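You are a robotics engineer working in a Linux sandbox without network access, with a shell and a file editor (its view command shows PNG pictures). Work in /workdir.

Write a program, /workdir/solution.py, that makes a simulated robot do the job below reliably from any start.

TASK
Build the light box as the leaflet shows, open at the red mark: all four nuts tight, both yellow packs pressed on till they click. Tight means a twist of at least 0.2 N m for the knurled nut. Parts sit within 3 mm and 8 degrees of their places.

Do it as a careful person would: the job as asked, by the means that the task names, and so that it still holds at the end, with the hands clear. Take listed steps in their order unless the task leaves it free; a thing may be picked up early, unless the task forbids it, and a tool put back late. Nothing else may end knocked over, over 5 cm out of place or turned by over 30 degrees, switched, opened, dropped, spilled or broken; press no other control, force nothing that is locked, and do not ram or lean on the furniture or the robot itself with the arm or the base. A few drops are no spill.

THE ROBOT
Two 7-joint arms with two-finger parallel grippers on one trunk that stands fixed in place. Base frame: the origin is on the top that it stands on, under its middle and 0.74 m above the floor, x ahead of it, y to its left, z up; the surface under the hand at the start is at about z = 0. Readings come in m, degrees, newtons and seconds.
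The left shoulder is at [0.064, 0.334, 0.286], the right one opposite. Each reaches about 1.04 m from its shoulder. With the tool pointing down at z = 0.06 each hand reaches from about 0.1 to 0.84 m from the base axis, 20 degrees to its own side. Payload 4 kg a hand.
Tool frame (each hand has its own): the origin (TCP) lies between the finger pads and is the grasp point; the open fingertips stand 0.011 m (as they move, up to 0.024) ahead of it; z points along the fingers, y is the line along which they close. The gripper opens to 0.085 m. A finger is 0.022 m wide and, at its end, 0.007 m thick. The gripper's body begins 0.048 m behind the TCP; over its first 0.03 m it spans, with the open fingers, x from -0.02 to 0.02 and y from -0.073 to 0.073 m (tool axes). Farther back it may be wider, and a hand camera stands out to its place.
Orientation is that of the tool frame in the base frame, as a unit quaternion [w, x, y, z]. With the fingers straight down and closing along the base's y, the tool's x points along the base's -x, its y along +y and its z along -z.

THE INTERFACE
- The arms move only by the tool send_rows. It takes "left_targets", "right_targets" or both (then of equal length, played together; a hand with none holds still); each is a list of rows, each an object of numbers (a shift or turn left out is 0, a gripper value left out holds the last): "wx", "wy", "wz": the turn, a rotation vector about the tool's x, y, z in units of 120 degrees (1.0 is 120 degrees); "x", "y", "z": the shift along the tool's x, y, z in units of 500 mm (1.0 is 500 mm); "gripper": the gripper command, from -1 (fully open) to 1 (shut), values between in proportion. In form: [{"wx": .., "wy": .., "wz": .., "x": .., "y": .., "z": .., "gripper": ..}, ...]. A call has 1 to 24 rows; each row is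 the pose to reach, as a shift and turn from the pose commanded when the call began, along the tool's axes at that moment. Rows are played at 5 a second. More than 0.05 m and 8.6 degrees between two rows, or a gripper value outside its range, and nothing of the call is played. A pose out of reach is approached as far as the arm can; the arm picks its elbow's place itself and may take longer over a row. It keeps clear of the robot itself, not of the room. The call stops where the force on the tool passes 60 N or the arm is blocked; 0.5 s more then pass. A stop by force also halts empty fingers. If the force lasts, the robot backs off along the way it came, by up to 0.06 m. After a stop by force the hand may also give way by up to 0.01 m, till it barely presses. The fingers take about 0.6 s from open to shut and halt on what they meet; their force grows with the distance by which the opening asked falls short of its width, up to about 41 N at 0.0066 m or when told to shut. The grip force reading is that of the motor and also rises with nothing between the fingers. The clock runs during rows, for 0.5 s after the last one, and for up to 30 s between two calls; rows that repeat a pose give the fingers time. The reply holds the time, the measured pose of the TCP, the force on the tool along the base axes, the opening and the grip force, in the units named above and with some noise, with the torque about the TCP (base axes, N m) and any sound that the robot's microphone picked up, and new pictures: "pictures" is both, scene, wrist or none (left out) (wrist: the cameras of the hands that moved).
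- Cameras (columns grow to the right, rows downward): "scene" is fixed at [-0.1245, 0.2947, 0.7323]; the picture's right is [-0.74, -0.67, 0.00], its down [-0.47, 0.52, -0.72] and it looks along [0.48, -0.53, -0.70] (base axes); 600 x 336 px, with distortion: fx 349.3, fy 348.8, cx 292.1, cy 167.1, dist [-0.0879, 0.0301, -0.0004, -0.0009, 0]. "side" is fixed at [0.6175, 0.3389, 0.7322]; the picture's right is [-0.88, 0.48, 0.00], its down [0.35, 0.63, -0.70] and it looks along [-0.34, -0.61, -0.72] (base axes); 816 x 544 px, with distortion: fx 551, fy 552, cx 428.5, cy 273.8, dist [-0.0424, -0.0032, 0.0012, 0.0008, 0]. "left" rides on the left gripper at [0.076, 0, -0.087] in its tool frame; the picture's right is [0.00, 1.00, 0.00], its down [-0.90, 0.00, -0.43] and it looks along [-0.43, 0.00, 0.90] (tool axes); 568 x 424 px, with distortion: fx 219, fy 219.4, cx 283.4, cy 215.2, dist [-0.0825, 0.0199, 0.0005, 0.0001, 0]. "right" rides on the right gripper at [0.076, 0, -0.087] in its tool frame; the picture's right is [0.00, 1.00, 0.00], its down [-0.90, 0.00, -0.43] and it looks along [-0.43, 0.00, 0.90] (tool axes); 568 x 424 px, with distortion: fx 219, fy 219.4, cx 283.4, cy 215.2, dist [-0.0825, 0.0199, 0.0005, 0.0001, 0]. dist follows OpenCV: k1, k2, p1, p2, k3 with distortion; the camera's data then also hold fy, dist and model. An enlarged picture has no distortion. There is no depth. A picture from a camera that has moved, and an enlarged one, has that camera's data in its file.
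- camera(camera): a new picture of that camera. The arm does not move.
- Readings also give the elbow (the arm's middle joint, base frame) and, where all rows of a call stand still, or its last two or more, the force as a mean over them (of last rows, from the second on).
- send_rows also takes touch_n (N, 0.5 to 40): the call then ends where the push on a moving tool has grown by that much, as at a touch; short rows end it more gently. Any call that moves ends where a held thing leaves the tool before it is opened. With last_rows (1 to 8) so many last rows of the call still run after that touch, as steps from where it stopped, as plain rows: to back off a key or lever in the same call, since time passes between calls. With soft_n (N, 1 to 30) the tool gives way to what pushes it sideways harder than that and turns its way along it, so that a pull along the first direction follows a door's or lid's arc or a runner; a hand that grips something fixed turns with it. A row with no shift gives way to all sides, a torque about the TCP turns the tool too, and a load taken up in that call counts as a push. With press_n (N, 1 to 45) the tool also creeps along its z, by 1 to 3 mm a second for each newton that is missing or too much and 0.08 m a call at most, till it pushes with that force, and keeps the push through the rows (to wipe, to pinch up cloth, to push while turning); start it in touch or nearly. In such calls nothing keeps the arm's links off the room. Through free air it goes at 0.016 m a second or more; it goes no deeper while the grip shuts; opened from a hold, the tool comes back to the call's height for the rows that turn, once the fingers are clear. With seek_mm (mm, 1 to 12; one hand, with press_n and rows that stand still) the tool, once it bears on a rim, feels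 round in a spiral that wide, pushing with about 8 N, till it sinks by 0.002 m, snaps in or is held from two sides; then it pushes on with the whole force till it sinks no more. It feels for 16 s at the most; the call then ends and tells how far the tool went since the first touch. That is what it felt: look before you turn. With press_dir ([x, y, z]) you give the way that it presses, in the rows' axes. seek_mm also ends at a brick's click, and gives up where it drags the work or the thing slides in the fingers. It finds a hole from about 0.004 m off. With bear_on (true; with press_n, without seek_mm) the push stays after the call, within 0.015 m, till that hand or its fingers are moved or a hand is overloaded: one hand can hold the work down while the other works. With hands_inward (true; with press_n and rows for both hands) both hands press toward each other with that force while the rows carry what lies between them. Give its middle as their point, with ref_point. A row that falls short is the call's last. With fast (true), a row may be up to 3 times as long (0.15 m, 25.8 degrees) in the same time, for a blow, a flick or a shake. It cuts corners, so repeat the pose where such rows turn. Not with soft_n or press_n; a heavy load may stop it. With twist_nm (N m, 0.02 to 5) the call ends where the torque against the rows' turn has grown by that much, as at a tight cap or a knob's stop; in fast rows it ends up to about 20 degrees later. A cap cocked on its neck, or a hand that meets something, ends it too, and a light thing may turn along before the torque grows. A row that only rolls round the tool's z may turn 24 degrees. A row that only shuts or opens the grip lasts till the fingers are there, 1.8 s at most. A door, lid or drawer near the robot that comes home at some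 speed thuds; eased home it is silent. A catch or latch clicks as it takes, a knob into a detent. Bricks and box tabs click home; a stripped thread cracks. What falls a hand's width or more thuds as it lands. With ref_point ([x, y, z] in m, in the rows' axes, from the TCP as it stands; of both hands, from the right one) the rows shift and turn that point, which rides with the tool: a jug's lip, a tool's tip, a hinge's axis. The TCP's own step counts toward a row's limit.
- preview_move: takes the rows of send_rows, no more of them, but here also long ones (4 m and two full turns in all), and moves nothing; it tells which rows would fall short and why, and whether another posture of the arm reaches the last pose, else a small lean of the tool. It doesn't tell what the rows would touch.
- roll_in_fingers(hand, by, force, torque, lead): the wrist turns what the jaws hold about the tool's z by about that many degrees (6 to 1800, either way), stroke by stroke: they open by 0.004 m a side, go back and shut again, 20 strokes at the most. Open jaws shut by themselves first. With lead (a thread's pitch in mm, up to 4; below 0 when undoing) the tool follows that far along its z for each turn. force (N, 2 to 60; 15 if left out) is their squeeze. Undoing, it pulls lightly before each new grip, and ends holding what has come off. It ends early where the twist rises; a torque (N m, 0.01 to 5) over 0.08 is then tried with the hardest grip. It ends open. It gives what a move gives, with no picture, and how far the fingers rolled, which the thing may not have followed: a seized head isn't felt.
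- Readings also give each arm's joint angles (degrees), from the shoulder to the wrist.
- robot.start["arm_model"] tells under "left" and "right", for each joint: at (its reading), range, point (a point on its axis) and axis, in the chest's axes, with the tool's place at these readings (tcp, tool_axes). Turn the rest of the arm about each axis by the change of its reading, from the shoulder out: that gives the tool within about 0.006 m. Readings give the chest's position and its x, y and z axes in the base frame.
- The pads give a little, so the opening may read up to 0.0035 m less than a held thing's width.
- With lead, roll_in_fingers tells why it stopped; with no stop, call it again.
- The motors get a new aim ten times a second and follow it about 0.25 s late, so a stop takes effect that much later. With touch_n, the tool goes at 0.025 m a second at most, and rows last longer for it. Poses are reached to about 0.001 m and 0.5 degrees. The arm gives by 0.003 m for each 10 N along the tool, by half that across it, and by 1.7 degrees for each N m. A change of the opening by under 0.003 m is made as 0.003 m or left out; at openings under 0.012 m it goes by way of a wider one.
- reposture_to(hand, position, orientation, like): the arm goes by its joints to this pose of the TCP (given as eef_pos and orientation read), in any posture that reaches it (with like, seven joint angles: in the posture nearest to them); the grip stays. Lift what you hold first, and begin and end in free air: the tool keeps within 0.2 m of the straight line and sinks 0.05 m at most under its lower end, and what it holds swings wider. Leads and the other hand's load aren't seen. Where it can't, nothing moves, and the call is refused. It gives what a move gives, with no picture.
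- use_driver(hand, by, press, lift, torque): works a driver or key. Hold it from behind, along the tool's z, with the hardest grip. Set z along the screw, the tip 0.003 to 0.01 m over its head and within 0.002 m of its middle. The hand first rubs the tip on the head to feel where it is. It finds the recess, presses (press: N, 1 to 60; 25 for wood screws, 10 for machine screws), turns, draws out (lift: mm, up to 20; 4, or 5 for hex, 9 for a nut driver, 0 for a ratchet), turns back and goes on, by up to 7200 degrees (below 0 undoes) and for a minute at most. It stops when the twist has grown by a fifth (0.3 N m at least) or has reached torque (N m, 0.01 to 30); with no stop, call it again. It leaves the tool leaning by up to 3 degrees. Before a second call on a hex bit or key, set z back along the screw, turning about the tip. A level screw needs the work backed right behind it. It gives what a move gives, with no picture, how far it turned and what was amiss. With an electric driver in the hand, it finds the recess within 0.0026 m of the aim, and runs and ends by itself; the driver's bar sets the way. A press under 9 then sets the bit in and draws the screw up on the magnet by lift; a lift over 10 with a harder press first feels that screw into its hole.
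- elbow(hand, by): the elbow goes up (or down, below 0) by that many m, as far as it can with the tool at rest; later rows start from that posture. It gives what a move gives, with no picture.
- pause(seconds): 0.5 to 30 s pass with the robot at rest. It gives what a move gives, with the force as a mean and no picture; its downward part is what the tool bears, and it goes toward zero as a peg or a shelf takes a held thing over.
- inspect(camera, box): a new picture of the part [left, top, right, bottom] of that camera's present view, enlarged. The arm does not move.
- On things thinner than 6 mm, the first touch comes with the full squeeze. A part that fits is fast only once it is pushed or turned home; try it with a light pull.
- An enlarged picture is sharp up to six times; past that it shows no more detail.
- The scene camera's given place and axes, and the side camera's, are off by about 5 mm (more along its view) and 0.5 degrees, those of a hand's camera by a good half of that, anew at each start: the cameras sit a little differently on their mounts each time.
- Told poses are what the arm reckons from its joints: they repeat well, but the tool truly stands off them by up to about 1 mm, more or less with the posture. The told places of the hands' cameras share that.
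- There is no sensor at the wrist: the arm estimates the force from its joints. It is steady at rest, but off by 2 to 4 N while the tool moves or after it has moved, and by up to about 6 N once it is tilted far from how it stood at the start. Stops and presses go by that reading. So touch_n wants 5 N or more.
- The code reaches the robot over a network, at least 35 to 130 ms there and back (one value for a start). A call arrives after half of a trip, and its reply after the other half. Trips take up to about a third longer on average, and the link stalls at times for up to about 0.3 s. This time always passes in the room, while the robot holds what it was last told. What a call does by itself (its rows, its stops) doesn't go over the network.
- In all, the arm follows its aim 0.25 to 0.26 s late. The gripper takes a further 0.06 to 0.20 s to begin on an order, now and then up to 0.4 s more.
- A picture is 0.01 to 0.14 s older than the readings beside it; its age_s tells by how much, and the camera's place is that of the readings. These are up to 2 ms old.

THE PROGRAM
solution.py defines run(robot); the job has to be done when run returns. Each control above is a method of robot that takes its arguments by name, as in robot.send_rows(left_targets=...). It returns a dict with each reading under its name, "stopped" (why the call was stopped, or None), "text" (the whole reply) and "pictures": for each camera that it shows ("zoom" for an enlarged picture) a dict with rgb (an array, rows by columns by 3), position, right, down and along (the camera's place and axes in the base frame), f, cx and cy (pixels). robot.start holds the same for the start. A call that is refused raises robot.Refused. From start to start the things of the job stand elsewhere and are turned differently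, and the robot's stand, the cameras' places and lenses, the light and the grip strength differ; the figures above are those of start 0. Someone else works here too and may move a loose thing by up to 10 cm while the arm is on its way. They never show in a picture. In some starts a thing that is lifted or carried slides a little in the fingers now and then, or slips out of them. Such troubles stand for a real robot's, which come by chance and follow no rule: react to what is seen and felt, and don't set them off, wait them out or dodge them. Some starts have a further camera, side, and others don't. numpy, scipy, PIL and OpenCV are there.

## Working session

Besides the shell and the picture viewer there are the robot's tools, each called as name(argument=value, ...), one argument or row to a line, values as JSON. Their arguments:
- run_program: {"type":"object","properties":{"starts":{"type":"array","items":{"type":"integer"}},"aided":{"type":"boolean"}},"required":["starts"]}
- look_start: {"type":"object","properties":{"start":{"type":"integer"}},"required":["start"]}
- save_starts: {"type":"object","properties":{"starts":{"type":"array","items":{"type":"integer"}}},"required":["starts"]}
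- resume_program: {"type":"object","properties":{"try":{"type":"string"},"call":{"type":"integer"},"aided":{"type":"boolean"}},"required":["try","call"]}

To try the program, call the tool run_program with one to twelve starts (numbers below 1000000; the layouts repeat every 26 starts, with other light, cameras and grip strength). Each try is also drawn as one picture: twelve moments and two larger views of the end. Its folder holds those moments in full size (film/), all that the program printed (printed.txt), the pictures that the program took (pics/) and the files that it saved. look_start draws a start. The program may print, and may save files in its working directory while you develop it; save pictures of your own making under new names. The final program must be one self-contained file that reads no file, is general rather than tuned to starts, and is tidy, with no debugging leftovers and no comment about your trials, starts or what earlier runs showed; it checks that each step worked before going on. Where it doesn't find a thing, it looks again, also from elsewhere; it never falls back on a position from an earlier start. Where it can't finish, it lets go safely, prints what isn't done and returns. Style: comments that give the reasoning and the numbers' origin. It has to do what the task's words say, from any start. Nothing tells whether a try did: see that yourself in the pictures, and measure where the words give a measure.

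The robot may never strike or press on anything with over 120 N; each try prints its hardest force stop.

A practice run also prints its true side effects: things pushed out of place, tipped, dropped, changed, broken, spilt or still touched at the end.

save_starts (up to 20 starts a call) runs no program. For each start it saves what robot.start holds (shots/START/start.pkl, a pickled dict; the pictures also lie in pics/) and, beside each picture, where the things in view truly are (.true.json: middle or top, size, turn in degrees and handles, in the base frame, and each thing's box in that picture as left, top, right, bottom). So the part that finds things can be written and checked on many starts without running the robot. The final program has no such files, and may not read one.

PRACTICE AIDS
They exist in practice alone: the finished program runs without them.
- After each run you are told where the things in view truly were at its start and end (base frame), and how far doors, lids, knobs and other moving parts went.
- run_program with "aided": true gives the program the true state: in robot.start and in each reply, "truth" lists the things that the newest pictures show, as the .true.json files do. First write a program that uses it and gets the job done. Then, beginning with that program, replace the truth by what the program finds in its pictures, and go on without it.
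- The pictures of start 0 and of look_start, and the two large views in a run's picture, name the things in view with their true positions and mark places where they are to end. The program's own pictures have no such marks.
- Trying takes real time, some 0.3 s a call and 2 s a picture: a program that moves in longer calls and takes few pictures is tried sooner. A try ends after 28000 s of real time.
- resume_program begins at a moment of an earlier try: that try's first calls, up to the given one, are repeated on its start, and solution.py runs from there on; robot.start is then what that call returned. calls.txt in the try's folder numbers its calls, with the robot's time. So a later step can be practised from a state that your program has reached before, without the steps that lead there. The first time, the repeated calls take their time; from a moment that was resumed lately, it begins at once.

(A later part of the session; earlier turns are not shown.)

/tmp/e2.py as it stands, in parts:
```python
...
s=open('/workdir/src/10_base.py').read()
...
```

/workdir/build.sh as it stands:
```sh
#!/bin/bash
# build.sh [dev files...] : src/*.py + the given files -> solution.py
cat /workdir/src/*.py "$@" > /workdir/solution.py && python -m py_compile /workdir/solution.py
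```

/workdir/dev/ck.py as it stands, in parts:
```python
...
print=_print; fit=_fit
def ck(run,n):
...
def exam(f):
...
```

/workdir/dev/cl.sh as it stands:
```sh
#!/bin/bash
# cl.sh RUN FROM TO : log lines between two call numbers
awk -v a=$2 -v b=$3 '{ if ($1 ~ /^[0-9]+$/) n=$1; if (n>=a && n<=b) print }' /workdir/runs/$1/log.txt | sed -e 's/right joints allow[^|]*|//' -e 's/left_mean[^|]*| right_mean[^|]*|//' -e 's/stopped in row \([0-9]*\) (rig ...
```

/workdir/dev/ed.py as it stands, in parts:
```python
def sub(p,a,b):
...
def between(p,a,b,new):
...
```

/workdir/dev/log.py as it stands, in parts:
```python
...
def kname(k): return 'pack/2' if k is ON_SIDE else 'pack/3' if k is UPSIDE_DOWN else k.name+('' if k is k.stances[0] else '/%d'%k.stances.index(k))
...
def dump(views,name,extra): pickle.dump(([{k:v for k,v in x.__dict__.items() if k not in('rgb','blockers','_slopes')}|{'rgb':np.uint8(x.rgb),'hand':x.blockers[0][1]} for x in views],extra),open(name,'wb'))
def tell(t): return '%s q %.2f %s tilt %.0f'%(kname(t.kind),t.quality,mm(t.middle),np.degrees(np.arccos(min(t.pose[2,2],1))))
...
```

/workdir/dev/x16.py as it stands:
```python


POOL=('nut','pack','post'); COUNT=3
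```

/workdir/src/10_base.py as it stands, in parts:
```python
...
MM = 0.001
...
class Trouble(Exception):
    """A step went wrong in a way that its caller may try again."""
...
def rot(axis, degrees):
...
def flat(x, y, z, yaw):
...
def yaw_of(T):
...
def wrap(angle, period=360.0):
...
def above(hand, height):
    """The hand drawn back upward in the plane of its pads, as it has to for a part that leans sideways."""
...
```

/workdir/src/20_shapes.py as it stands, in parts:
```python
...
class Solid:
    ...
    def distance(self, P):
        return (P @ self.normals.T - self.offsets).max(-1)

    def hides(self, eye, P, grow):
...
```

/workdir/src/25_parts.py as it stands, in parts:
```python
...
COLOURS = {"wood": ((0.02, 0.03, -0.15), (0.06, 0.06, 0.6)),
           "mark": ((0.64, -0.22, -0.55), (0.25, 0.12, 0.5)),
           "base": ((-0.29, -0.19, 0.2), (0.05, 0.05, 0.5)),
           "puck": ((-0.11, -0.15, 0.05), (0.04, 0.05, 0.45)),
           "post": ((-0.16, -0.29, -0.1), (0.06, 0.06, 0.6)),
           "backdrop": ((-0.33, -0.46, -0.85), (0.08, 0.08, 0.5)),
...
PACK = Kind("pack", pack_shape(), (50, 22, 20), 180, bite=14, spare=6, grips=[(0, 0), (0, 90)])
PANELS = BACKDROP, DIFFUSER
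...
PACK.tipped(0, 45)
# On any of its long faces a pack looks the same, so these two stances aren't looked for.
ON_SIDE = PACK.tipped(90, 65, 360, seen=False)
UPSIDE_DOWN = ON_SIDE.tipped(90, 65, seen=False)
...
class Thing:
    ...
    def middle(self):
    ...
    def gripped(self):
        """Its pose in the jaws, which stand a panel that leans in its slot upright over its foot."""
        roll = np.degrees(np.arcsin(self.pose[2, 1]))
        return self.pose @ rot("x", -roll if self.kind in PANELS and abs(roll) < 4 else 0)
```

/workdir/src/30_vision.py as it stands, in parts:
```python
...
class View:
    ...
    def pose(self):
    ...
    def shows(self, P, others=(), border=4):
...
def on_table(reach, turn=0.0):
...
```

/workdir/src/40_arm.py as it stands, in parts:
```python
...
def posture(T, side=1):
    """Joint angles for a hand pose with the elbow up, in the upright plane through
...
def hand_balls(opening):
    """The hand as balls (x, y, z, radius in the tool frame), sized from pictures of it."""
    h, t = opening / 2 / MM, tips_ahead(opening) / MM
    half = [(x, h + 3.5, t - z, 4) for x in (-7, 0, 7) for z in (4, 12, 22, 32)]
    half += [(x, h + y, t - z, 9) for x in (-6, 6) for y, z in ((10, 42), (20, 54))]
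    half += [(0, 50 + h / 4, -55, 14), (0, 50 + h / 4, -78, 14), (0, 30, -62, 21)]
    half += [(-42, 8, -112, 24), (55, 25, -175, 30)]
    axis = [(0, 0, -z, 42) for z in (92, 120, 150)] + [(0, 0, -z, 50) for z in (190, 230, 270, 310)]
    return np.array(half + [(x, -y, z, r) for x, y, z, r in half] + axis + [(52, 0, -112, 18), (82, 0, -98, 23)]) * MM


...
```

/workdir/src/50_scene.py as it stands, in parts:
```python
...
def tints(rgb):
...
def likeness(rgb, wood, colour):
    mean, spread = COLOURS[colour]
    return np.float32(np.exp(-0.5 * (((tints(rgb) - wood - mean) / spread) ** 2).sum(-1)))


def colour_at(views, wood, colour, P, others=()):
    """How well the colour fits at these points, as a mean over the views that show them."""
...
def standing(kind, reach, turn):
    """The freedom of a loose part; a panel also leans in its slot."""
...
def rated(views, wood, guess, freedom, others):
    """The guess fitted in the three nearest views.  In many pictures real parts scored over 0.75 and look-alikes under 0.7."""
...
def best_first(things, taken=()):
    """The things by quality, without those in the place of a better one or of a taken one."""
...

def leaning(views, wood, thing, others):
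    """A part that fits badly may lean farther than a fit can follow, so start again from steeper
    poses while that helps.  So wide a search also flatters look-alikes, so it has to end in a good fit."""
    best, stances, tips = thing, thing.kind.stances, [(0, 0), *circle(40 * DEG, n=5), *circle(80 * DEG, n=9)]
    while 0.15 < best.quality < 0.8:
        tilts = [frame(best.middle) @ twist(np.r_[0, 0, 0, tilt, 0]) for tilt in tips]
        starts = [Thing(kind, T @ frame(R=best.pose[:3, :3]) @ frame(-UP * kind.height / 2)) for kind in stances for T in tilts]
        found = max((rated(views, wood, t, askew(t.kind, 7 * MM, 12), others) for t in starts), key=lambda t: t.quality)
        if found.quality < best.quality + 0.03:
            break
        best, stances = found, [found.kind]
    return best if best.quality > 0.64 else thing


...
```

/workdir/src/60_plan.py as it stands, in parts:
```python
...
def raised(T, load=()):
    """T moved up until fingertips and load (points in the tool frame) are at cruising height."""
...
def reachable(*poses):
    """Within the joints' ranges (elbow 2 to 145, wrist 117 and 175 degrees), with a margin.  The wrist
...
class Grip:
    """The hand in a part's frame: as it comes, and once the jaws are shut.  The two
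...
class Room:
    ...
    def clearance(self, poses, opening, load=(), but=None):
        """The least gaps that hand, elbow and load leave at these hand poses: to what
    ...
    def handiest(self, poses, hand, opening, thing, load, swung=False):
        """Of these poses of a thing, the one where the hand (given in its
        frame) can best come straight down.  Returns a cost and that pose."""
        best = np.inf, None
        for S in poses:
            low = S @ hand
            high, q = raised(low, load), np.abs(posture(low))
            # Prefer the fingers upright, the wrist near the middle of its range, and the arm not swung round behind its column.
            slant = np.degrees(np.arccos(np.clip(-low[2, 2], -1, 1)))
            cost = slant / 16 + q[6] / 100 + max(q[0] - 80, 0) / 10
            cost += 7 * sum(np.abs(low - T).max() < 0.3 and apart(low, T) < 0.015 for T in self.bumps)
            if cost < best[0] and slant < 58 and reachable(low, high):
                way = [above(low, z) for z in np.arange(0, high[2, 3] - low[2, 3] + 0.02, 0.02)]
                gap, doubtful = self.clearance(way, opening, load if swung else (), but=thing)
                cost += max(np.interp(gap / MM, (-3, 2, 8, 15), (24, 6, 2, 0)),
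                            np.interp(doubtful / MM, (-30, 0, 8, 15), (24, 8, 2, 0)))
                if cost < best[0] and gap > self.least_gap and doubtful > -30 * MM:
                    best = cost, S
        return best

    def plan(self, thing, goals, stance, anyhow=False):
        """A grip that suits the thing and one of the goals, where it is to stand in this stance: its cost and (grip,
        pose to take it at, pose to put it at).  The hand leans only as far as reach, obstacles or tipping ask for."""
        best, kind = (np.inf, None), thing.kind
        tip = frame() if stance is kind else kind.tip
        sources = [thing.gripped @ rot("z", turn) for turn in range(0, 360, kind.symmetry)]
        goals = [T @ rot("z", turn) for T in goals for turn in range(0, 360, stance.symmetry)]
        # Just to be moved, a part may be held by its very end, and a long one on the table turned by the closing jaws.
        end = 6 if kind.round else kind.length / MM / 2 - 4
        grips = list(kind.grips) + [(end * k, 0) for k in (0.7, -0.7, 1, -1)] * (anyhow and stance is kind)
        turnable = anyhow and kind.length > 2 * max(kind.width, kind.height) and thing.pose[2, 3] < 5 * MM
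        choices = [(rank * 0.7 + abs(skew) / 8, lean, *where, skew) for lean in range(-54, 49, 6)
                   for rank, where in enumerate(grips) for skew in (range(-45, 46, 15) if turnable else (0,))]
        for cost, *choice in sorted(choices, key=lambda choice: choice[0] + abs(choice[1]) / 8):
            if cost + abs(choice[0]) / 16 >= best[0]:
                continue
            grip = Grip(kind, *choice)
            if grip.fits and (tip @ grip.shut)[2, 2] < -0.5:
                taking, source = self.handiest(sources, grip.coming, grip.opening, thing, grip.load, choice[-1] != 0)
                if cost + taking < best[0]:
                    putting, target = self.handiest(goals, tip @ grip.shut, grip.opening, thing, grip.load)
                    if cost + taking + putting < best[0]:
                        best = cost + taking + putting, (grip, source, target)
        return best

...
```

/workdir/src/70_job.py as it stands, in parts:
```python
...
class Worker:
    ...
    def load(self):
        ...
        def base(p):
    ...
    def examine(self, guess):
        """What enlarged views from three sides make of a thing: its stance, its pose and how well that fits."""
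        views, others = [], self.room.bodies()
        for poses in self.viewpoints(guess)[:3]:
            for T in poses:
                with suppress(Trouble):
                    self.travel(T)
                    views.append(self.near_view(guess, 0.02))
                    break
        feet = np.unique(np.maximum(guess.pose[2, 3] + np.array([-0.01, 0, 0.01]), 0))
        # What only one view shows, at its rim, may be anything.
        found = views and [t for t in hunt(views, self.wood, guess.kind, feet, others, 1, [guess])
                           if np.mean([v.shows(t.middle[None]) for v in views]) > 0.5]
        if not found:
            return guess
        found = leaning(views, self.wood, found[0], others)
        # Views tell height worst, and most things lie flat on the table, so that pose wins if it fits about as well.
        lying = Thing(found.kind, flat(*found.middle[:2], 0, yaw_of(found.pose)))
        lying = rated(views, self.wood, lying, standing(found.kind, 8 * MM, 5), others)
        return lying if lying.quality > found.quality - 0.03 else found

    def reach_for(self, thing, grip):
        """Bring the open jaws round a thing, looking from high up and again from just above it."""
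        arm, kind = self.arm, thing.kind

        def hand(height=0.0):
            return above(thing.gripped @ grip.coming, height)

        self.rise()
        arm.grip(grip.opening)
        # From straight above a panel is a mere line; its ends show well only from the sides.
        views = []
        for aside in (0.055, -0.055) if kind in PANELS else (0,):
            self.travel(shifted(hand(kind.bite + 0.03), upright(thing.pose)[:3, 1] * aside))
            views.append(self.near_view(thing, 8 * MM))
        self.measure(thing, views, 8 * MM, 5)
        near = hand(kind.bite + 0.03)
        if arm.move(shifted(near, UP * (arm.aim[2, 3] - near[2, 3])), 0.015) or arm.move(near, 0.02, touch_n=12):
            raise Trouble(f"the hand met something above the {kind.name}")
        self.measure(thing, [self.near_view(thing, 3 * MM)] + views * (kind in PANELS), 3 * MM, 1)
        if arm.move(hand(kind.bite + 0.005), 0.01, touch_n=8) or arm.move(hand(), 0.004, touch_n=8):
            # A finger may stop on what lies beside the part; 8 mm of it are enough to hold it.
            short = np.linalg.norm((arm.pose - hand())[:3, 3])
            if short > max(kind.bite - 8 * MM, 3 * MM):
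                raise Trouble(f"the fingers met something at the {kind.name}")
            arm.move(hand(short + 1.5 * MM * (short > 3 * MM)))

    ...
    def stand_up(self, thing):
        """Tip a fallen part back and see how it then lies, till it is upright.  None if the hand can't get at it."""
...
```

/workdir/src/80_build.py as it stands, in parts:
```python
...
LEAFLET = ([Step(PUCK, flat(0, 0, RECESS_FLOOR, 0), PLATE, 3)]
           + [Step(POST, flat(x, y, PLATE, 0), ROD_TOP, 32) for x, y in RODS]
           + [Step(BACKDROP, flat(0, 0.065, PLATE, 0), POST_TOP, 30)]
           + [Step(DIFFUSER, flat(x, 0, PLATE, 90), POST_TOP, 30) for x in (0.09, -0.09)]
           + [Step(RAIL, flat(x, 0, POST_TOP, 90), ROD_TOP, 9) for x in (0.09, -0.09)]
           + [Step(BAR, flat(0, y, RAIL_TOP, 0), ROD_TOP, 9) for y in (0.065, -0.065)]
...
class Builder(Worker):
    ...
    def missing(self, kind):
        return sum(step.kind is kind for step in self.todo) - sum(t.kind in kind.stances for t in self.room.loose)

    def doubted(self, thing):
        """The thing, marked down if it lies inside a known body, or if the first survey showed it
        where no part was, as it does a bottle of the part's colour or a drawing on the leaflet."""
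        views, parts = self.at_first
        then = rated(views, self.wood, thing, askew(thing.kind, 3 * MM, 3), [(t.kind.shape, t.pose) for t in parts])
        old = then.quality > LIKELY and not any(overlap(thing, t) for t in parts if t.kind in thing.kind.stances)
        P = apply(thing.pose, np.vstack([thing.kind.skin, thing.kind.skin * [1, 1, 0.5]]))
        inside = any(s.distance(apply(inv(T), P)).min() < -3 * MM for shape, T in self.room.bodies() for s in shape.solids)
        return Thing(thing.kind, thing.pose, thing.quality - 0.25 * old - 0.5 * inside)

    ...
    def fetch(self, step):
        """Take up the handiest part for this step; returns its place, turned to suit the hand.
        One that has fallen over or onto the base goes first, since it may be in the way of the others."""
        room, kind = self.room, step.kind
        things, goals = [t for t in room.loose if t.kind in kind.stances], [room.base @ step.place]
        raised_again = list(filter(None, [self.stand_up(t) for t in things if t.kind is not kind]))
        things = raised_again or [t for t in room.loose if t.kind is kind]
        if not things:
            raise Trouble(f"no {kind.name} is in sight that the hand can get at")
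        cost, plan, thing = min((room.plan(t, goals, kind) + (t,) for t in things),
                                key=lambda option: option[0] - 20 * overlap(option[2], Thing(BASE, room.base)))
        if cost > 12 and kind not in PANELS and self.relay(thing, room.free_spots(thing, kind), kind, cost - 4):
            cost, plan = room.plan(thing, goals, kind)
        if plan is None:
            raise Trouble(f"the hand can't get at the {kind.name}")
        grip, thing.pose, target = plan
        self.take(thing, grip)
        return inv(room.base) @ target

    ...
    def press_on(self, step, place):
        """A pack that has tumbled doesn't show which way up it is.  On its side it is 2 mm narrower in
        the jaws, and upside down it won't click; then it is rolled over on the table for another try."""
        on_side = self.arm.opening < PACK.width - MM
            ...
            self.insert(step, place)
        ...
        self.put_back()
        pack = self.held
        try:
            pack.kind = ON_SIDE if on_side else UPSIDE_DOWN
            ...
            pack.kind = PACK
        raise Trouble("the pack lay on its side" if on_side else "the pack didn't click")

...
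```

```bash
cd /workdir && export OMP_NUM_THREADS=1 && for f in runs/040_*/log.txt; do awk -v f=$f '/ roll /{r=1} / repo /&&!/ELBOW/{r=0} /ELBOW/&&!r{print f,$0}' $f; done | sed 's/ t [0-9.]* p / /; s/F \[[^]]*\]//; s/runs.040_//' | cut -c1-170; cat > dev/t_packgrip.py <<'E'
exec(open('/workdir/dev/ck.py').read())
say=lambda *a:None
hb=hand_balls
def hand_balls(o):
    b=hb(o); b[b[:,2]<-.3,3]=.076; return b
for run in sys.argv[1:]:
    w=ck(run,min(int(x[:-4]) for x in os.listdir('runs/'+run+'/ck'))); room=w.room; out=[]
    room.loose=[t for t in room.loose if t.kind is PACK]; room.built=[Thing(s.kind,s.place) for s in LEAFLET[:-2]]
    for t in list(room.loose):
      for step in LEAFLET[-2:]:
        r=[]
        for g in([(0,0)],[(0,90)]):
            PACK.grips=g; c,p=room.plan(t,[room.base@step.place],t.kind); r.append('%.0f'%c)
        out.append('/'.join(r))
    print(run[4:],*out,flush=True,end=' | ')
E
A=$(ls runs | grep "^036_"); B=$(ls runs | grep "^037_"); (timeout 550 python dev/t_packgrip.py $A > /tmp/a.txt 2>&1 & timeout 550 python dev/t_packgrip.py $B > /tmp/b.txt 2>&1; wait); cat /tmp/a.txt /tmp/b.txt
```

```text
start15/log.txt 795 send 5 touch_n=8 83.6 -106.8 28.9  w 39.1 0.0   ELBOW 56 [35.9, 40.7, -14.0, 142.9, -56.9, 20.9, -5.2]
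start15/log.txt 796 send 1 grip 1.00 83.7 -106.9 29.1  w 27.0 40.8   ELBOW 55 [35.9, 40.7, -14.0, 142.9, -56.9, 20.9, -5.2]
start16/log.txt 149 send 23 touch_n=8 341.3 74.5 117.8  w 24.0 44.3   ELBOW 65 [23.9, 32.3, -20.5, 122.3, -81.2, 15.4, -53.9]
start16/log.txt 150 send 1 grip 0.11 341.3 74.5 117.7  w 38.4 0.0   ELBOW 65 [23.9, 32.3, -20.5, 122.3, -81.2, 15.5, -54.0]
start21/log.txt 109 send 3 touch_n=8 246.1 180.2 54.8  w 31.9 0.0   ELBOW 51 [43.6, 45.9, -12.6, 107.3, -64.7, 26.3, -55.0]
start21/log.txt 110 send 7 touch_n=8 246.1 180.2 27.7  w 31.9 0.1   ELBOW 64 [41.7, 49.9, -15.5, 107.4, -68.1, 22.8, -49.3]
start21/log.txt 111 send 1 grip 1.00 246.1 180.1 28.9  w 24.1 37.1   ELBOW 63 [41.8, 49.7, -15.4, 107.4, -67.9, 22.9, -49.6]
start22/log.txt 176 send 23 touch_n=8 370.5 58.2 117.6  w 23.9 51.0   ELBOW 51 [22.4, 32.9, -15.3, 119.9, -74.7, 21.6, -55.7]
start22/log.txt 562 send 3 touch_n=8 327.2 -19.3 48.0  w 39.6 0.1   ELBOW 56 [83.9, 38.1, 18.9, 128.6, 74.8, 17.1, 37.9]
start22/log.txt 563 send 5 touch_n=8 327.5 -19.4 29.5  w 39.6 0.0   ELBOW 76 [86.7, 41.9, 22.9, 128.9, 82.7, 13.2, 28.3]
start22/log.txt 564 send 1 grip 1.00 327.4 -19.4 29.7  w 26.8 51.4   ELBOW 76 [86.7, 41.9, 22.9, 128.9, 82.8, 13.2, 28.3]
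start23/log.txt 806 send 5 touch_n=8 101.0 -82.1 28.9  w 38.9 0.1   ELBOW 52 [42.3, 37.5, -13.8, 139.5, -48.2, 19.0, -21.2]
start23/log.txt 807 send 1 grip 1.00 100.9 -82.3 28.9  w 25.9 49.7   ELBOW 52 [42.3, 37.5, -13.8, 139.5, -48.2, 19.0, -21.2]
start23/log.txt 1055 send 8 touch_n=12 466.7 -368.5 76.3  w 68.9 0.0   ELBOW 144 [36.8, 36.3, 49.0, 142.1, 44.3, -25.3, -64.4]
start23/log.txt 1057 send 3 touch_n=8 465.8 -370.3 50.5  w 68.9 0.1   ELBOW 163 [35.6, 42.8, 48.8, 143.0, 40.3, -32.2, -62.4]
start23/log.txt 1058 send 5 touch_n=8 466.7 -369.5 33.9  w 68.9 0.1   ELBOW 175 [35.4, 47.4, 48.7, 143.2, 38.3, -36.4, -62.4]
start23/log.txt 1059 send 1 grip 1.00 466.5 -369.6 34.0  w 53.3 50.3   ELBOW 175 [35.4, 47.3, 48.7, 143.2, 38.4, -36.4, -62.3]
start23/log.txt 1060 send 1 grip -0.61 466.6 -369.6 34.0  w 68.4 0.1   ELBOW 175 [35.4, 47.3, 48.7, 143.2, 38.4, -36.4, -62.4]
start23/log.txt 1061 repo 0  466.6 -369.6 34.0  w 68.4 0.1   ELBOW 175 [35.4, 47.3, 48.7, 143.2, 38.4, -36.4, -62.4]
start23/log.txt 1213 send 15 touch_n=6 356.0 -159.6 28.1  w 49.9 49.2   ELBOW 54 [1.3, 37.3, -14.5, 131.0, -45.8, 15.2, -51.6]
start23/log.txt 1214 send 1 grip -0.46 355.9 -159.6 26.8  w 62.9 0.0   ELBOW 53 [1.5, 37.6, -14.0, 130.6, -45.5, 15.9, -51.8]
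start0 9/inf 9/inf inf/6 inf/5 | start1 5/inf 4/inf 5/inf 5/inf | start10 3/3 3/3 inf/inf inf/inf | start11 6/4 6/3 5/3 5/3 | start2 inf/inf inf/inf 4/2 4/2 | start3 inf/12 inf/inf 5/inf 5/inf | start4 5/6 5/6 5/inf 5/inf | start5 5/3 5/4 4/3 4/3 | start6 inf/5 inf/5 4/2 4/2 | start7 4/2 4/2 4/3 4/3 | start8 4/2 4/2 inf/7 inf/6 | start9 inf/7 inf/6 4/2 4/2 | start12 4/2 4/2 4/3 4/3 | start13 inf/4 inf/4 4/2 4/2 | start15 inf/11 inf/10 4/2 4/3 | start16 inf/inf inf/inf 5/4 5/4 | start17 5/3 4/3 inf/8 inf/7 | start18 4/3 4/4 12/inf inf/inf | start19 4/3 4/3 4/5 4/4 | start20 5/3 5/3 4/2 4/2 | start21 5/9 5/7 4/3 4/4 | start22 inf/5 inf/4 5/5 5/5 | start23 inf/6 inf/6 inf/8 inf/8 | start25 4/2 4/2 7/3 7/3 | 
```

```bash
cd /workdir && export OMP_NUM_THREADS=1 && cat > dev/t_agree.py <<'E'
exec(open('/workdir/dev/ck.py').read())
say=lambda *a:None
hunt=_hunt
def agreed(views,wood,thing,others):
    singly=[rated([v],wood,thing,on_table(3*MM),others) for v in views]
    return Thing(thing.kind,np.mean([t.pose for t in singly],0),np.mean([t.quality for t in singly])),np.ptp([t.middle for t in singly],axis=0).max()
rows=[]
for run in sys.argv[2:]:
    for f in sorted(glob.glob('runs/'+run+'/exam*.pkl'),key=lambda s:int(s.split('exam')[-1][:-4]))[:22]:
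        vs,wood,g,bodies,truth=exam(f)
        ts=[t for t in hunt(vs,wood,g.kind,np.unique(np.maximum(g.pose[2,3]+np.array([-.01,0,.01]),0)),bodies,1,[g]) if np.mean([v.shows(t.middle[None]) for v in vs])>.5]
        if not ts: continue
        t=ts[0]; l=rated(vs,wood,Thing(t.kind,flat(*t.middle[:2],0,yaw_of(t.pose))),standing(t.kind,8*MM,5),bodies)
        c=[x for x in truth or [] if np.linalg.norm(x['centre']-t.middle)<.015 and t.kind.name.split()[-1] in x['name']]
        (t2,s1),(l2,s2)=agreed(vs,wood,t,bodies),agreed(vs,wood,l,bodies)
        side=agreed(vs,wood,rated(vs,wood,Thing(ON_SIDE,l.pose),standing(PACK,8*MM,5),bodies),bodies)[0].quality if t.kind is PACK else None
        rows.append(dict(f=f[5:-4],kind=kname(t.kind),true=c[0] if c else None,q=[x.quality for x in(t,l,t2,l2)],p=[x.middle for x in(t,l,t2,l2)],s=(s1,s2),side=side))
        pickle.dump(rows,open(sys.argv[1],'wb'))
E
ls runs/0{36,37,40}_*/exam*.pkl | wc -l
A=$(ls runs | grep "^040_"); B=$(ls runs | grep "^03[67]_"); (timeout 570 python dev/t_agree.py /tmp/ag1.pkl $A > /tmp/a.txt 2>&1 & timeout 570 python dev/t_agree.py /tmp/ag2.pkl $B > /tmp/b.txt 2>&1; wait); tail -3 /tmp/a.txt /tmp/b.txt; python -c "
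import pickle
for f in '12': r=pickle.load(open(f'/tmp/ag{f}.pkl','rb')); print(len(r),r[-1]['f'])"
```

```text
359
96 040_start23/exam397
112 037_start17/exam13tail: option used in invalid context -- 3
```

```bash
cd /workdir && cat /tmp/a.txt /tmp/b.txt | tail -3; cat > /tmp/t.py <<'E'
import pickle,numpy as np
R=[x for f in '12' for x in pickle.load(open(f'/tmp/ag{f}.pkl','rb'))]
real=[r for r in R if r['true']]
flat=[r for r in real if r['true']['foot_top_z'][0]<.002 and r['true']['tilt']%90 in(0,1,89)]
other=[r for r in real if not any(r is x for x in flat)]
P=lambda a:np.round(np.percentile(a,[0,10,50,90,100],axis=0).T,2).tolist()
print('flat',len(flat),'q joint/lying/agreed/agreed lying',P([r['q'] for r in flat]))
print(' err',P([[np.linalg.norm(p-r['true']['centre'])*1e3 for p in r['p']] for r in flat]),'spread',P([np.array(r['s'])*1e3 for r in flat]))
print(' l2-t2',P([[r['q'][3]-r['q'][2]] for r in flat]))
f=lambda r:'%s %s %s z%.0f s%.0f/%.0f'%(r['f'][1:].replace('_start','/').replace('exam',''),r['kind'],' '.join('%.0f'%(q*100) for q in r['q']),r['p'][0][2]*1e3,r['s'][0]*1e3,r['s'][1]*1e3)+(' side%.0f'%(r['side']*100) if r['side'] else '')
print('RAISED/TILTED',*[f(r)+' t%d'%r['true']['tilt'] for r in other if r['q'][3]>r['q'][2]-.2 or r['q'][2]<.7],sep=' | ')
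print('NO TRUTH',*[f(r) for r in R if not r['true'] and max(r['q'])>.4],sep=' | ')
E
python /tmp/t.py
```

```text
flat 64 q joint/lying/agreed/agreed lying [[0.56, 0.64, 0.82, 0.94, 0.99], [0.55, 0.62, 0.78, 0.9, 0.99], [0.55, 0.67, 0.9, 0.95, 0.99], [0.56, 0.69, 0.9, 0.96, 0.99]]
 err [[0.36, 0.46, 1.01, 1.61, 2.05], [0.21, 0.36, 0.66, 1.54, 2.24], [0.29, 0.45, 1.03, 1.59, 2.02], [0.08, 0.35, 0.64, 1.46, 2.25]] spread [[0.11, 0.25, 0.61, 1.34, 2.57], [0.14, 0.37, 0.69, 1.22, 1.93]]
 l2-t2 [[-0.09, -0.02, 0.0, 0.05, 0.18]]
RAISED/TILTED | 40/0/68 backdrop 84 75 59 52 z59 s2/2 t5 | 40/0/95 diffuser 85 68 86 72 z60 s1/5 t5 | 40/10/183 nut 43 32 45 41 z9 s3/3 t44 | 40/10/222 nut 39 30 44 45 z4 s2/4 t44 | 40/10/257 nut 51 31 66 45 z12 s1/3 t44 | 40/15/103 backdrop 87 53 65 53 z60 s1/5 t2 | 40/23/18 puck 61 37 47 34 z20 s1/4 t0 | 40/23/105 diffuser 73 64 88 73 z60 s1/3 t3 | 40/23/115 diffuser 74 50 92 78 z60 s1/5 t5 | 36/1/39 backdrop 88 74 70 71 z59 s1/3 t2 | 37/15/10 puck/1 85 70 95 77 z26 s0/1 t93
NO TRUTH | 40/0/105 diffuser/1 55 54 55 53 z36 s4/2 | 40/0/110 diffuser/1 53 55 52 54 z23 s4/2 | 40/0/115 diffuser/1 52 51 56 55 z7 s4/4 | 40/0/243 pack 93 87 93 94 z11 s0/0 side73 | 40/10/208 nut/1 22 45 24 52 z166 s5/3 | 40/12/220 nut 83 68 95 95 z9 s0/1 | 40/12/281 pack 76 68 88 94 z11 s1/1 side75 | 40/15/245 pack 92 90 93 95 z10 s1/0 side73 | 40/16/30 post 86 87 96 96 z55 s0/0 | 40/2/102 nut 76 75 93 92 z9 s1/1 | 40/2/180 pack 83 77 86 92 z10 s0/1 side72 | 40/2/195 pack 82 80 95 93 z10 s1/1 side70 | 40/2/220 pack 82 86 97 98 z11 s1/1 side67 | 40/21/191 pack 80 78 86 86 z10 s1/1 side77 | 40/22/196 pack 95 91 94 94 z11 s0/0 side75 | 40/23/110 diffuser 77 56 38 36 z60 s2/3 | 40/23/222 nut 78 76 77 78 z8 s2/2 | 40/23/267 pack 66 67 87 88 z10 s2/2 side71 | 40/23/281 pack 61 61 74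 64 z14 s4/5 side95 | 40/23/307 pack 63 68 69 69 z14 s1/3 side95 | 40/23/320 pack 61 58 68 64 z14 s1/3 side97 | 40/23/337 pack 84 71 88 85 z12 s1/1 side98 | 40/23/397 pack 77 77 98 98 z10 s1/1 side76 | 36/0/126 pack 88 44 87 59 z20 s0/7 side63 | 36/0/154 pack 96 88 96 95 z10 s0/1 side85 | 36/1/139 nut/2 81 77 84 82 z8 s0/0 | 36/1/165 pack 85 66 96 89 z11 s0/1 side72 | 36/1/177 pack 99 86 98 97 z11 s0/1 side74 | 36/10/12 puck/1 33 22 43 28 z29 s6/6 | 36/10/16 puck/1 47 34 48 30 z69 s1/3 | 36/10/22 puck/1 40 31 41 31 z40 s3/4 | 36/10/25 puck/1 43 29 44 25 z72 s4/4 | 36/10/28 puck/1 37 20 40 27 z51 s1/4 | 36/10/37 puck/1 43 40 43 43 z34 s4/3 | 36/10/43 puck 42 36 39 41 z41 s4/3 | 36/10/51 puck/1 39 38 46 39 z38 s4/2 | 36/10/54 puck/1 43 30 44 31 z66 s5/3 | 36/10/57 puck/1 38 37 40 36 z50 s2/2 | 36/10/66 puck/1 37 30 42 37 z45 s6/5 | 36/11/131 pack 73 66 69 63 z10 s3/2 side97 | 36/11/149 pack 76 74 95 93 z10 s1/1 side61 | 36/2/139 pack 76 68 95 93 z11 s1/2 side72 | 36/2/153 pack 75 72 93 90 z10 s1/1 side74 | 36/3/129 pack 73 65 92 83 z10 s1/1 side78 | 36/3/143 pack 81 66 89 94 z10 s2/2 side67 | 36/3/158 pack 71 68 95 97 z12 s2/2 side81 | 36/4/139 pack 92 87 95 93 z10 s0/0 side73 | 36/4/144 pack 63 58 65 67 z11 s1/3 side94 | 36/4/156 pack 74 62 71 67 z11 s0/2 side94 | 36/4/171 pack 75 59 80 68 z12 s2/2 side97 | 36/4/176 pack 93 90 93 94 z11 s0/0 side60 | 36/4/181 pack 95 91 95 96 z10 s0/1 side77 | 36/5/108 nut 82 82 96 96 z8 s1/1 | 36/5/131 pack/1 50 2 38 2 z147 s4/6 | 36/5/136 pack 97 96 95 96 z10 s0/0 side74 | 36/5/139 pack 64 64 81 76 z10 s1/1 side77 | 36/5/151 pack 69 72 95 95 z10 s1/1 side71 | 36/6/138 pack 72 69 72 70 z11 s0/1 side92 | 36/6/145 pack 84 78 89 96 z10 s1/1 side89 | 36/6/157 pack 95 96 97 97 z10 s0/0 side78 | 36/7/126 pack 74 69 90 83 z10 s1/1 side77 | 36/7/138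 pack 89 92 98 97 z10 s1/1 side73 | 36/8/126 pack 67 0 76 0 z156 s1/3 side0 | 36/8/138 pack 88 84 86 85 z11 s0/0 side68 | 36/9/126 pack 94 92 97 98 z10 s0/0 side73 | 36/9/138 pack 90 67 91 67 z15 s0/0 side95 | 36/9/153 pack 96 98 93 91 z10 s0/0 side62 | 36/9/158 pack 97 98 95 94 z10 s0/0 side70 | 37/12/6 puck 85 67 86 85 z13 s0/1 | 37/12/183 pack/1 49 47 52 55 z42 s1/5 | 37/12/187 pack/1 59 45 62 59 z43 s0/6 | 37/12/198 pack/1 54 49 61 54 z40 s3/3 | 37/12/202 pack 64 1 26 0 z145 s2/2 side0 | 37/12/208 pack/1 52 41 53 48 z25 s4/2 | 37/13/56 post 79 73 95 95 z56 s1/1 | 37/13/144 nut 71 65 90 90 z9 s1/1 | 37/15/29 post 72 42 81 58 z65 s1/3 | 37/15/179 pack/1 46 29 46 36 z44 s2/6 | 37/15/183 pack 90 86 93 96 z10 s0/1 side73 | 37/16/158 nut/2 70 61 84 81 z7 s1/1
```

```bash
cd /workdir && export OMP_NUM_THREADS=1 && python - <<'E'
exec(open('dev/ed.py').read())
sub('src/40_arm.py',"    axis = [(0, 0, -z, 42) for z in (92, 120, 150)] + [(0, 0, -z, 50) for z in (190, 230, 270, 310)]\n",
 "    axis = [(0, 0, -z, 42) for z in (92, 120, 150)] + [(0, 0, -z, 50) for z in (190, 230, 270)] + [(0, 0, -310, 76)]\n")
sub('src/40_arm.py','"""The hand as balls (x, y, z, radius in the tool frame), sized from pictures of it."""','"""Hand and wrist as balls (x, y, z, radius in the tool frame), sized from pictures of them."""')
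sub('src/60_plan.py','''                if cost < best[0] and gap > self.least_gap and doubtful > -30 * MM:''','''                if cost < best[0] and gap > self.least_gap and doubtful > -30 * MM and reachable(*way[:-1]):''')
sub('src/60_plan.py','''        choices = [(rank * 0.7 + abs(skew) / 8, lean, *where, skew) for lean in range(-54, 49, 6)
                   for rank, where in enumerate(grips) for skew in (range(-45, 46, 15) if turnable else (0,))]
''','''        choices = [(rank * 0.7 + abs(skew) / 8, lean, offset, turn, skew)
                   for lean in range(-54, 49, 6) for rank, (offset, turn) in enumerate(grips)
                   for skew in (range(-45, 46, 15) if turnable and turn % 180 == 0 else (0,))]
''')
sub('src/50_scene.py','''    mean, spread = COLOURS[colour]
    return np.float32(np.exp(-0.5 * (((tints(rgb) - wood - mean) / spread) ** 2).sum(-1)))
''','''    mean, spread = COLOURS[colour]
    # The puck's cream is the first colour to be overexposed, and then shows as nearly white.
    bleached = colour == "puck" and (rgb.max(-1) > 250) & (rgb.min(-1) > 215)
    return np.float32(np.maximum(np.exp(-0.5 * (((tints(rgb) - wood - mean) / spread) ** 2).sum(-1)), 0.3 * bleached))
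''')
sub('src/50_scene.py','''def leaning(views''','''def agreed(views, wood, thing, others):
    """The arm's error differs by a millimetre or two from view to view, so each view may place the thing by itself."""
    singly = [rated([view], wood, thing, on_table(3 * MM), others) for view in views]
    mean = Thing(thing.kind, np.mean([t.pose for t in singly], 0), np.mean([t.quality for t in singly]))
    return best_first([thing, mean])[0]


def lying(views, wood, thing, yaw, others):
    """The thing fitted flat on the table, turned as near to yaw as its symmetry allows.
    With the height known, the 2 mm show by which a pack on its side is narrower."""
    T = flat(*thing.middle[:2], 0, yaw + wrap(yaw_of(thing.pose) - yaw, thing.kind.symmetry))
    kinds = (PACK, ON_SIDE) if thing.kind in (PACK, ON_SIDE) else (thing.kind,)
    return best_first(agreed(views, wood, rated(views, wood, Thing(kind, T), standing(kind, 8 * MM, 5), others), others)
                      for kind in kinds)[0]


def leaning(views''')
between('src/70_job.py','''        found = leaning(views, self.wood, found[0], others)''','''    def reach_for''','''        found = leaning(views, self.wood, agreed(views, self.wood, found[0], others), others)
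        # Views tell height worst, and most things lie flat on the table, so that pose wins if it fits about as well.
        level = lying(views, self.wood, found, yaw_of(guess.pose), others)
        return level if level.quality > found.quality - 0.03 else found

''')
sub('src/25_parts.py',"# On any of its long faces a pack looks the same, so these two stances aren't looked for.","# From afar a pack looks the same on any of its long faces, so these two stances aren't looked for.")
sub('src/80_build.py',"sum(t.kind in kind.stances for t in self.room.loose)","sum(t.kind.name == kind.name for t in self.room.loose)")
sub('src/80_build.py',"[t for t in room.loose if t.kind in kind.stances]","[t for t in room.loose if t.kind.name == kind.name]")
sub('src/80_build.py',"for t in parts if t.kind in thing.kind.stances)","for t in parts if t.kind.name == thing.kind.name)")
between('src/80_build.py','''        pack = self.held
        try:''','''        raise Trouble("the pack lay on its side"''','''        self.held.kind = ON_SIDE if on_side else UPSIDE_DOWN
        self.stand_up(self.held)
''')
E
./build.sh && for s in 10 12 0 15; do echo == $s; grep -v "^   odd\|^   exam" runs/040_start$s/ev.txt | cut -c1-90 | paste -sd'|'; done
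```

```text
== 10
139 post: INJECTED swing (506.6 -130.5 198.8)|418 nut: INJECTED rise (356.3 -277.3 52.3)|653 nut: INJECTED rise (233.2 -323.3 85.3)|708 nut: the nut isn't where it was|755 nut: no nut is in sight that the hand can get at|926 the light box is built
== 12
30 puck: the puck isn't where it was|69 puck: the part slipped out of the jaws|205 post: INJECTED swing (459.8 -403.0 195.4)|394 rail: the part slipped out of the jaws|487 light bar: no light bar is in sight that the hand can get at|547 nut: INJECTED rise (233.9 -516.2 79.5)|665 nut: INJECTED rise (298.1 -601.3 76.6)|733 nut: the part slipped out of the jaws|856 pack: no pack is in sight that the hand can get at|905 the light box is built
== 0
139 post: INJECTED box (508.9 -125.5 194.6)|189 post: the arm was stopped on its way|223 post: the arm was stopped on its way|294 backdrop: no backdrop is in sight that the hand can get at|342 diffuser: no diffuser is in sight that the hand can get at|421 diffuser: no diffuser is in sight that the hand can get at|619 nut: INJECTED rise (249.3 -435.2 148.2)|797 pack: INJECTED rise (58.5 -470.7 65.7)|873 the light box is built
== 15
62 post: INJECTED rise (418.1 -287.8 162.8)|163 post: INJECTED rise (396.3 -218.7 177.6)|244 post: the part slipped out of the jaws|315 backdrop: no backdrop is in sight that the hand can get at|391 diffuser: the hand can't get at the diffuser|405 diffuser: the hand can't get at the diffuser|420 diffuser: the hand can't get at the diffuser|535 light bar: no light bar is in sight that the hand can get at|628 nut: the part slipped out of the jaws|858 pack: no pack is in sight that the hand can get at|911 the light box is built
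```

```bash
cd /workdir && export OMP_NUM_THREADS=1 && cat > /tmp/t.py <<'E'
exec(open('/workdir/dev/ck.py').read())
say=lambda *a:None
for run,n in(('040_start15',391),('040_start23',342)):
    w=ck(run,n); room=w.room; step=w.todo[0]
    for t in room.loose:
        if t.kind.name=='diffuser':
            g=Grip(t.kind); print(run,tell(t),'roll %.1f'%np.degrees(t.pose[2,1]),room.plan(t,[room.base@step.place],t.kind)[0],
              [np.round(room.clearance([t.gripped@rot('z',a)@g.coming],g.opening,but=t),3) for a in(0,180)],
              [np.round(np.array(room.clearance([room.base@step.place@rot('z',a)@g.shut],g.opening,but=t))*1e3,1) for a in(0,180)])
E
python /tmp/t.py; grep "odd diff\|odd back" runs/0{36,37,40}_*/ev.txt | cut -c6-90 | sort -u | head -20
```

```text
040_start15 diffuser q 0.93 (433.2 252.8 58.9) tilt 2 roll -2.4 inf [array([0.09, 0.08]), array([0.09, 0.08])] [array([19., 55.]), array([19., 90.])]
040_start23 diffuser q 0.74 (392.8 231.3 59.8) tilt 5 roll 4.5 inf [array([-0.01,  0.06]), array([-0.01,  0.06])] [array([19., 54.]), array([19., 54.])]
040_start23 diffuser q 0.73 (426.9 227.2 59.9) tilt 3 roll -3.0 inf [array([0.  , 0.03]), array([0.  , 0.03])] [array([19., 54.]), array([19., 54.])]
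037_start21/ev.txt:   odd backdrop panel tilt 9 [0.496, 0.063, 0.069]
```

```bash
cd /workdir && export OMP_NUM_THREADS=1 && dev/cl.sh 040_start15 360 440 200 | grep "PLAN\|TAKE\|PRINT\|SURVEY\|CHECK" | cut -c1-110; cat > /tmp/t.py <<'E'
exec(open('/workdir/dev/ck.py').read())
say=lambda *a:None
w=ck('040_start15',391); room=w.room; step=w.todo[0]
t=[t for t in room.loose if t.kind.name=='diffuser'][0]; g=Grip(t.kind); print(g.fits, kname(t.kind))
for S in [t.gripped,room.base@step.place]:
  for a in(0,180):
    low=S@rot('z',a)@g.coming; high=raised(low,g.load); way=[above(low,z) for z in np.arange(0,high[2,3]-low[2,3]+.02,.02)]
    print(posture(low).round(),posture(high).round(),reachable(low,high),np.round(room.clearance(way,g.opening,but=t),3))
E
python /tmp/t.py
```

```text
CHECKPOINT 364 STEP 6 diffuser
  PLAN diffuser (393.9 245.2 59.0) cost 8.9
  PLAN diffuser (433.2 252.8 58.9) cost inf
TAKE diffuser [396.2 245.7 5.0 100.6°] lean -6 at (-1.7 0.0 93.1) turn 0 0
CHECKPOINT 391 STEP 7 diffuser
  PLAN diffuser (433.2 252.8 58.9) cost inf
PRINT diffuser: the hand can't get at the diffuser
SURVEY base [412.1 -48.5 0.0 -95.4°] wall -0.444 mount (-2.8 1.8 -0.9 -0.2 0.2 0.1) diffuser[435.5 253.3 4.9 1
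CHECKPOINT 405 STEP 7 diffuser
  PLAN diffuser (433.2 252.8 58.9) cost inf
PRINT diffuser: the hand can't get at the diffuser
SURVEY base [412.2 -48.7 0.0 -95.4°] wall -0.444 mount (-2.8 1.8 -0.9 -0.2 0.2 0.1) diffuser[435.5 253.3 4.9 1
CHECKPOINT 420 STEP 7 diffuser
  PLAN diffuser (433.2 252.8 58.9) cost inf
PRINT diffuser: the hand can't get at the diffuser
SURVEY base [411.9 -48.6 0.0 -95.4°] wall -0.444 mount (-2.8 1.8 -0.9 -0.2 0.2 0.1) diffuser[435.5 253.3 4.9 1
CHECKPOINT 435 STEP 7 diffuser
  PLAN diffuser (433.2 252.8 58.9) cost 15.3
TAKE diffuser [435.5 253.3 4.9 100.8°] lean -18 at (10.0 0.0 94.3) turn 0 0
True diffuser
[57. 66.  0. 34. -0. 80. 44.] [ 57.  66.   0.   0.  -0. 114.  44.] False [0.09 0.08]
[  57.   66.    0.   34.   -0.   80. -136.] [  57.   66.    0.    0.   -0.  114. -136.] False [0.09 0.08]
[ 46.  40.   0.  88.   0.  52. -51.] [ 46.  30.   0.  71.   0.  80. -51.] True [0.02 0.06]
[ 46.  40.   0.  88.  -0.  52. 129.] [ 46.  30.   0.  71.  -0.  80. 129.] True [0.02 0.09]
```

```bash
cd /workdir && export OMP_NUM_THREADS=1 && grep -c "can't get at the diff\|can't get at the back" runs/0{3[0-9],40}_*/ev.txt | grep -v ":0" | paste -sd' '; cat > /tmp/t.py <<'E'
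exec(open('/workdir/dev/ck.py').read())
say=lambda *a:None
w=ck('040_start15',391); room=w.room; step=w.todo[0]
t=[t for t in room.loose if t.kind.name=='diffuser'][0]
for lean in(-18,-12,12,18):
  g=Grip(t.kind,lean); print('lean',lean,g.fits,[Grip(t.kind,lean,o).fits for o in(15,-15)])
  for S in [t.gripped,room.base@step.place]:
   for a in(0,180):
    low=S@rot('z',a)@g.coming; high=raised(low,g.load); way=[above(low,z) for z in np.arange(0,high[2,3]-low[2,3]+.02,.02)]
    if posture(high)[3]>0: print('  ',posture(low).round(),posture(high).round(),reachable(low,high),np.round(np.array(room.clearance(way,g.opening,but=t))*1e3,1))
E
python /tmp/t.py
```

```text
runs/031_start15/ev.txt:7 runs/037_start15/ev.txt:3 runs/040_start15/ev.txt:3 runs/040_start23/ev.txt:2
lean -18 True [np.True_, np.True_]
   [ 51.  54.   0.  62. -17.  53.  59.] [ 51.  48.   0.  40. -14.  81.  51.] True [94. 84.]
   [ 56.  35.   0. 101.  26.  38. -81.] [ 56.  22.   0.  85.  17.  65. -67.] True [-2.2 97. ]
   [ 38.  49.   0.  72. -13.  73. 142.] [ 38.  40.   0.  54. -12.  99. 136.] True [-2.2 46. ]
lean -12 True [np.True_, np.True_]
   [ 53.  57.   0.  54. -10.  61.  52.] [53. 53.  0. 27. -9. 92. 47.] True [93.7 80. ]
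   [ 52.  36.   0.  97.  15.  41. -69.] [ 52.  24.   0.  80.  11.  69. -61.] True [-0.2 83. ]
   [ 40.  45.   0.  78.  -9.  66. 139.] [ 40.  36.   0.  60.  -9.  92. 135.] True [-0.2 66. ]
lean 12 True [np.True_, np.True_]
   [  53.   57.    0.   54.  -10.   61. -128.] [  53.   53.    0.   27.   -9.   92. -133.] True [78. 80.]
   [ 40.  45.   0.  78.  -9.  66. -41.] [ 40.  36.   0.  60.  -9.  92. -45.] True [-0.2 25. ]
   [ 52.  36.   0.  97.  15.  41. 111.] [ 52.  24.   0.  80.  11.  69. 119.] True [-0.2 98. ]
lean 18 True [np.True_, np.True_]
   [  51.   54.    0.   62.  -17.   53. -121.] [  51.   48.    0.   40.  -14.   81. -129.] True [69. 84.]
   [ 38.  49.   0.  72. -13.  73. -38.] [ 38.  40.   0.  54. -12.  99. -44.] True [-2.2  9. ]
   [ 56.  35.   0. 101.  26.  38.  99.] [ 56.  22.   0.  85.  17.  65. 113.] True [-2.2 98. ]
```

```bash
cd /workdir && export OMP_NUM_THREADS=1 && python - <<'E'
exec(open('dev/ed.py').read())
sub('src/20_shapes.py','''        return (P @ self.normals.T - self.offsets).max(-1)
''','''        beyond = P @ self.normals.T - self.offsets
        side, end = beyond[..., :-2].max(-1), beyond[..., -2:].max(-1)
        return np.where((side > 0) & (end > 0), np.hypot(side, end), np.maximum(side, end))
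''')
sub('src/25_parts.py','''        """Its pose in the jaws, which stand a panel that leans in its slot upright over its foot."""
''','''        """Its pose in the jaws, which right a panel that leans in its slot by up to 4 degrees."""
''')
sub('src/25_parts.py','''rot("x", -roll if self.kind in PANELS and abs(roll) < 4 else 0)''','''rot("x", -np.clip(roll, -4, 4) * (self.kind in PANELS))''')
E
printf "\n\nPOOL=('pack','puck','rail','light bar'); COUNT=3\n" > dev/x16.py
./build.sh dev/log.py dev/x16.py dev/inj.py && cat > /tmp/t.py <<'E'
exec(open('/workdir/dev/ck.py').read())
say=lambda *a:None
hunt=_hunt
for run,n in(('040_start15',391),('040_start23',342)):
    w=ck(run,n); room=w.room; step=w.todo[0]
    print([round(room.plan(t,[room.base@step.place],t.kind)[0],1) for t in room.loose if t.kind.name=='diffuser'])
for f in (18,267,281,172):
    vs,wood,g,bodies,truth=exam(f'runs/040_start23/exam{f}.pkl')
    t=hunt(vs,wood,g.kind,[0,.01],bodies,1,[g])[0]; t=agreed(vs,wood,t,bodies); print(tell(t),'|',tell(lying(vs,wood,t,0,bodies)))
E
python /tmp/t.py; awk 'length>130' solution.py | head -3 | cut -c1-80
```

```text
[np.float64(2.7)]
[np.float64(7.2), inf]
puck q 0.71 (413.5 -14.9 20.5) tilt 4 | puck q 0.48 (411.9 -13.1 12.0) tilt 0
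pack q 0.87 (329.7 -183.7 10.0) tilt 0 | pack q 0.88 (329.7 -183.7 10.0) tilt 0
pack q 0.74 (325.5 -189.9 14.0) tilt 6 | pack/2 q 0.95 (325.5 -189.9 11.0) tilt 0
nut/1 q 0.67 (281.9 -123.4 14.9) tilt 2 | nut/1 q 0.70 (282.3 -123.5 13.0) tilt 0
def say(*a): open('log.txt','a').write(' '.join(str(np.round(x,4)) if isinstance
    os.makedirs('fits',exist_ok=True); cv2.putText(im,f'{n} {tag} {q:.2f}',(4,18
            o=' '.join(f'{a}={round(b,4) if isinstance(b,float) else b}' for a,b
```

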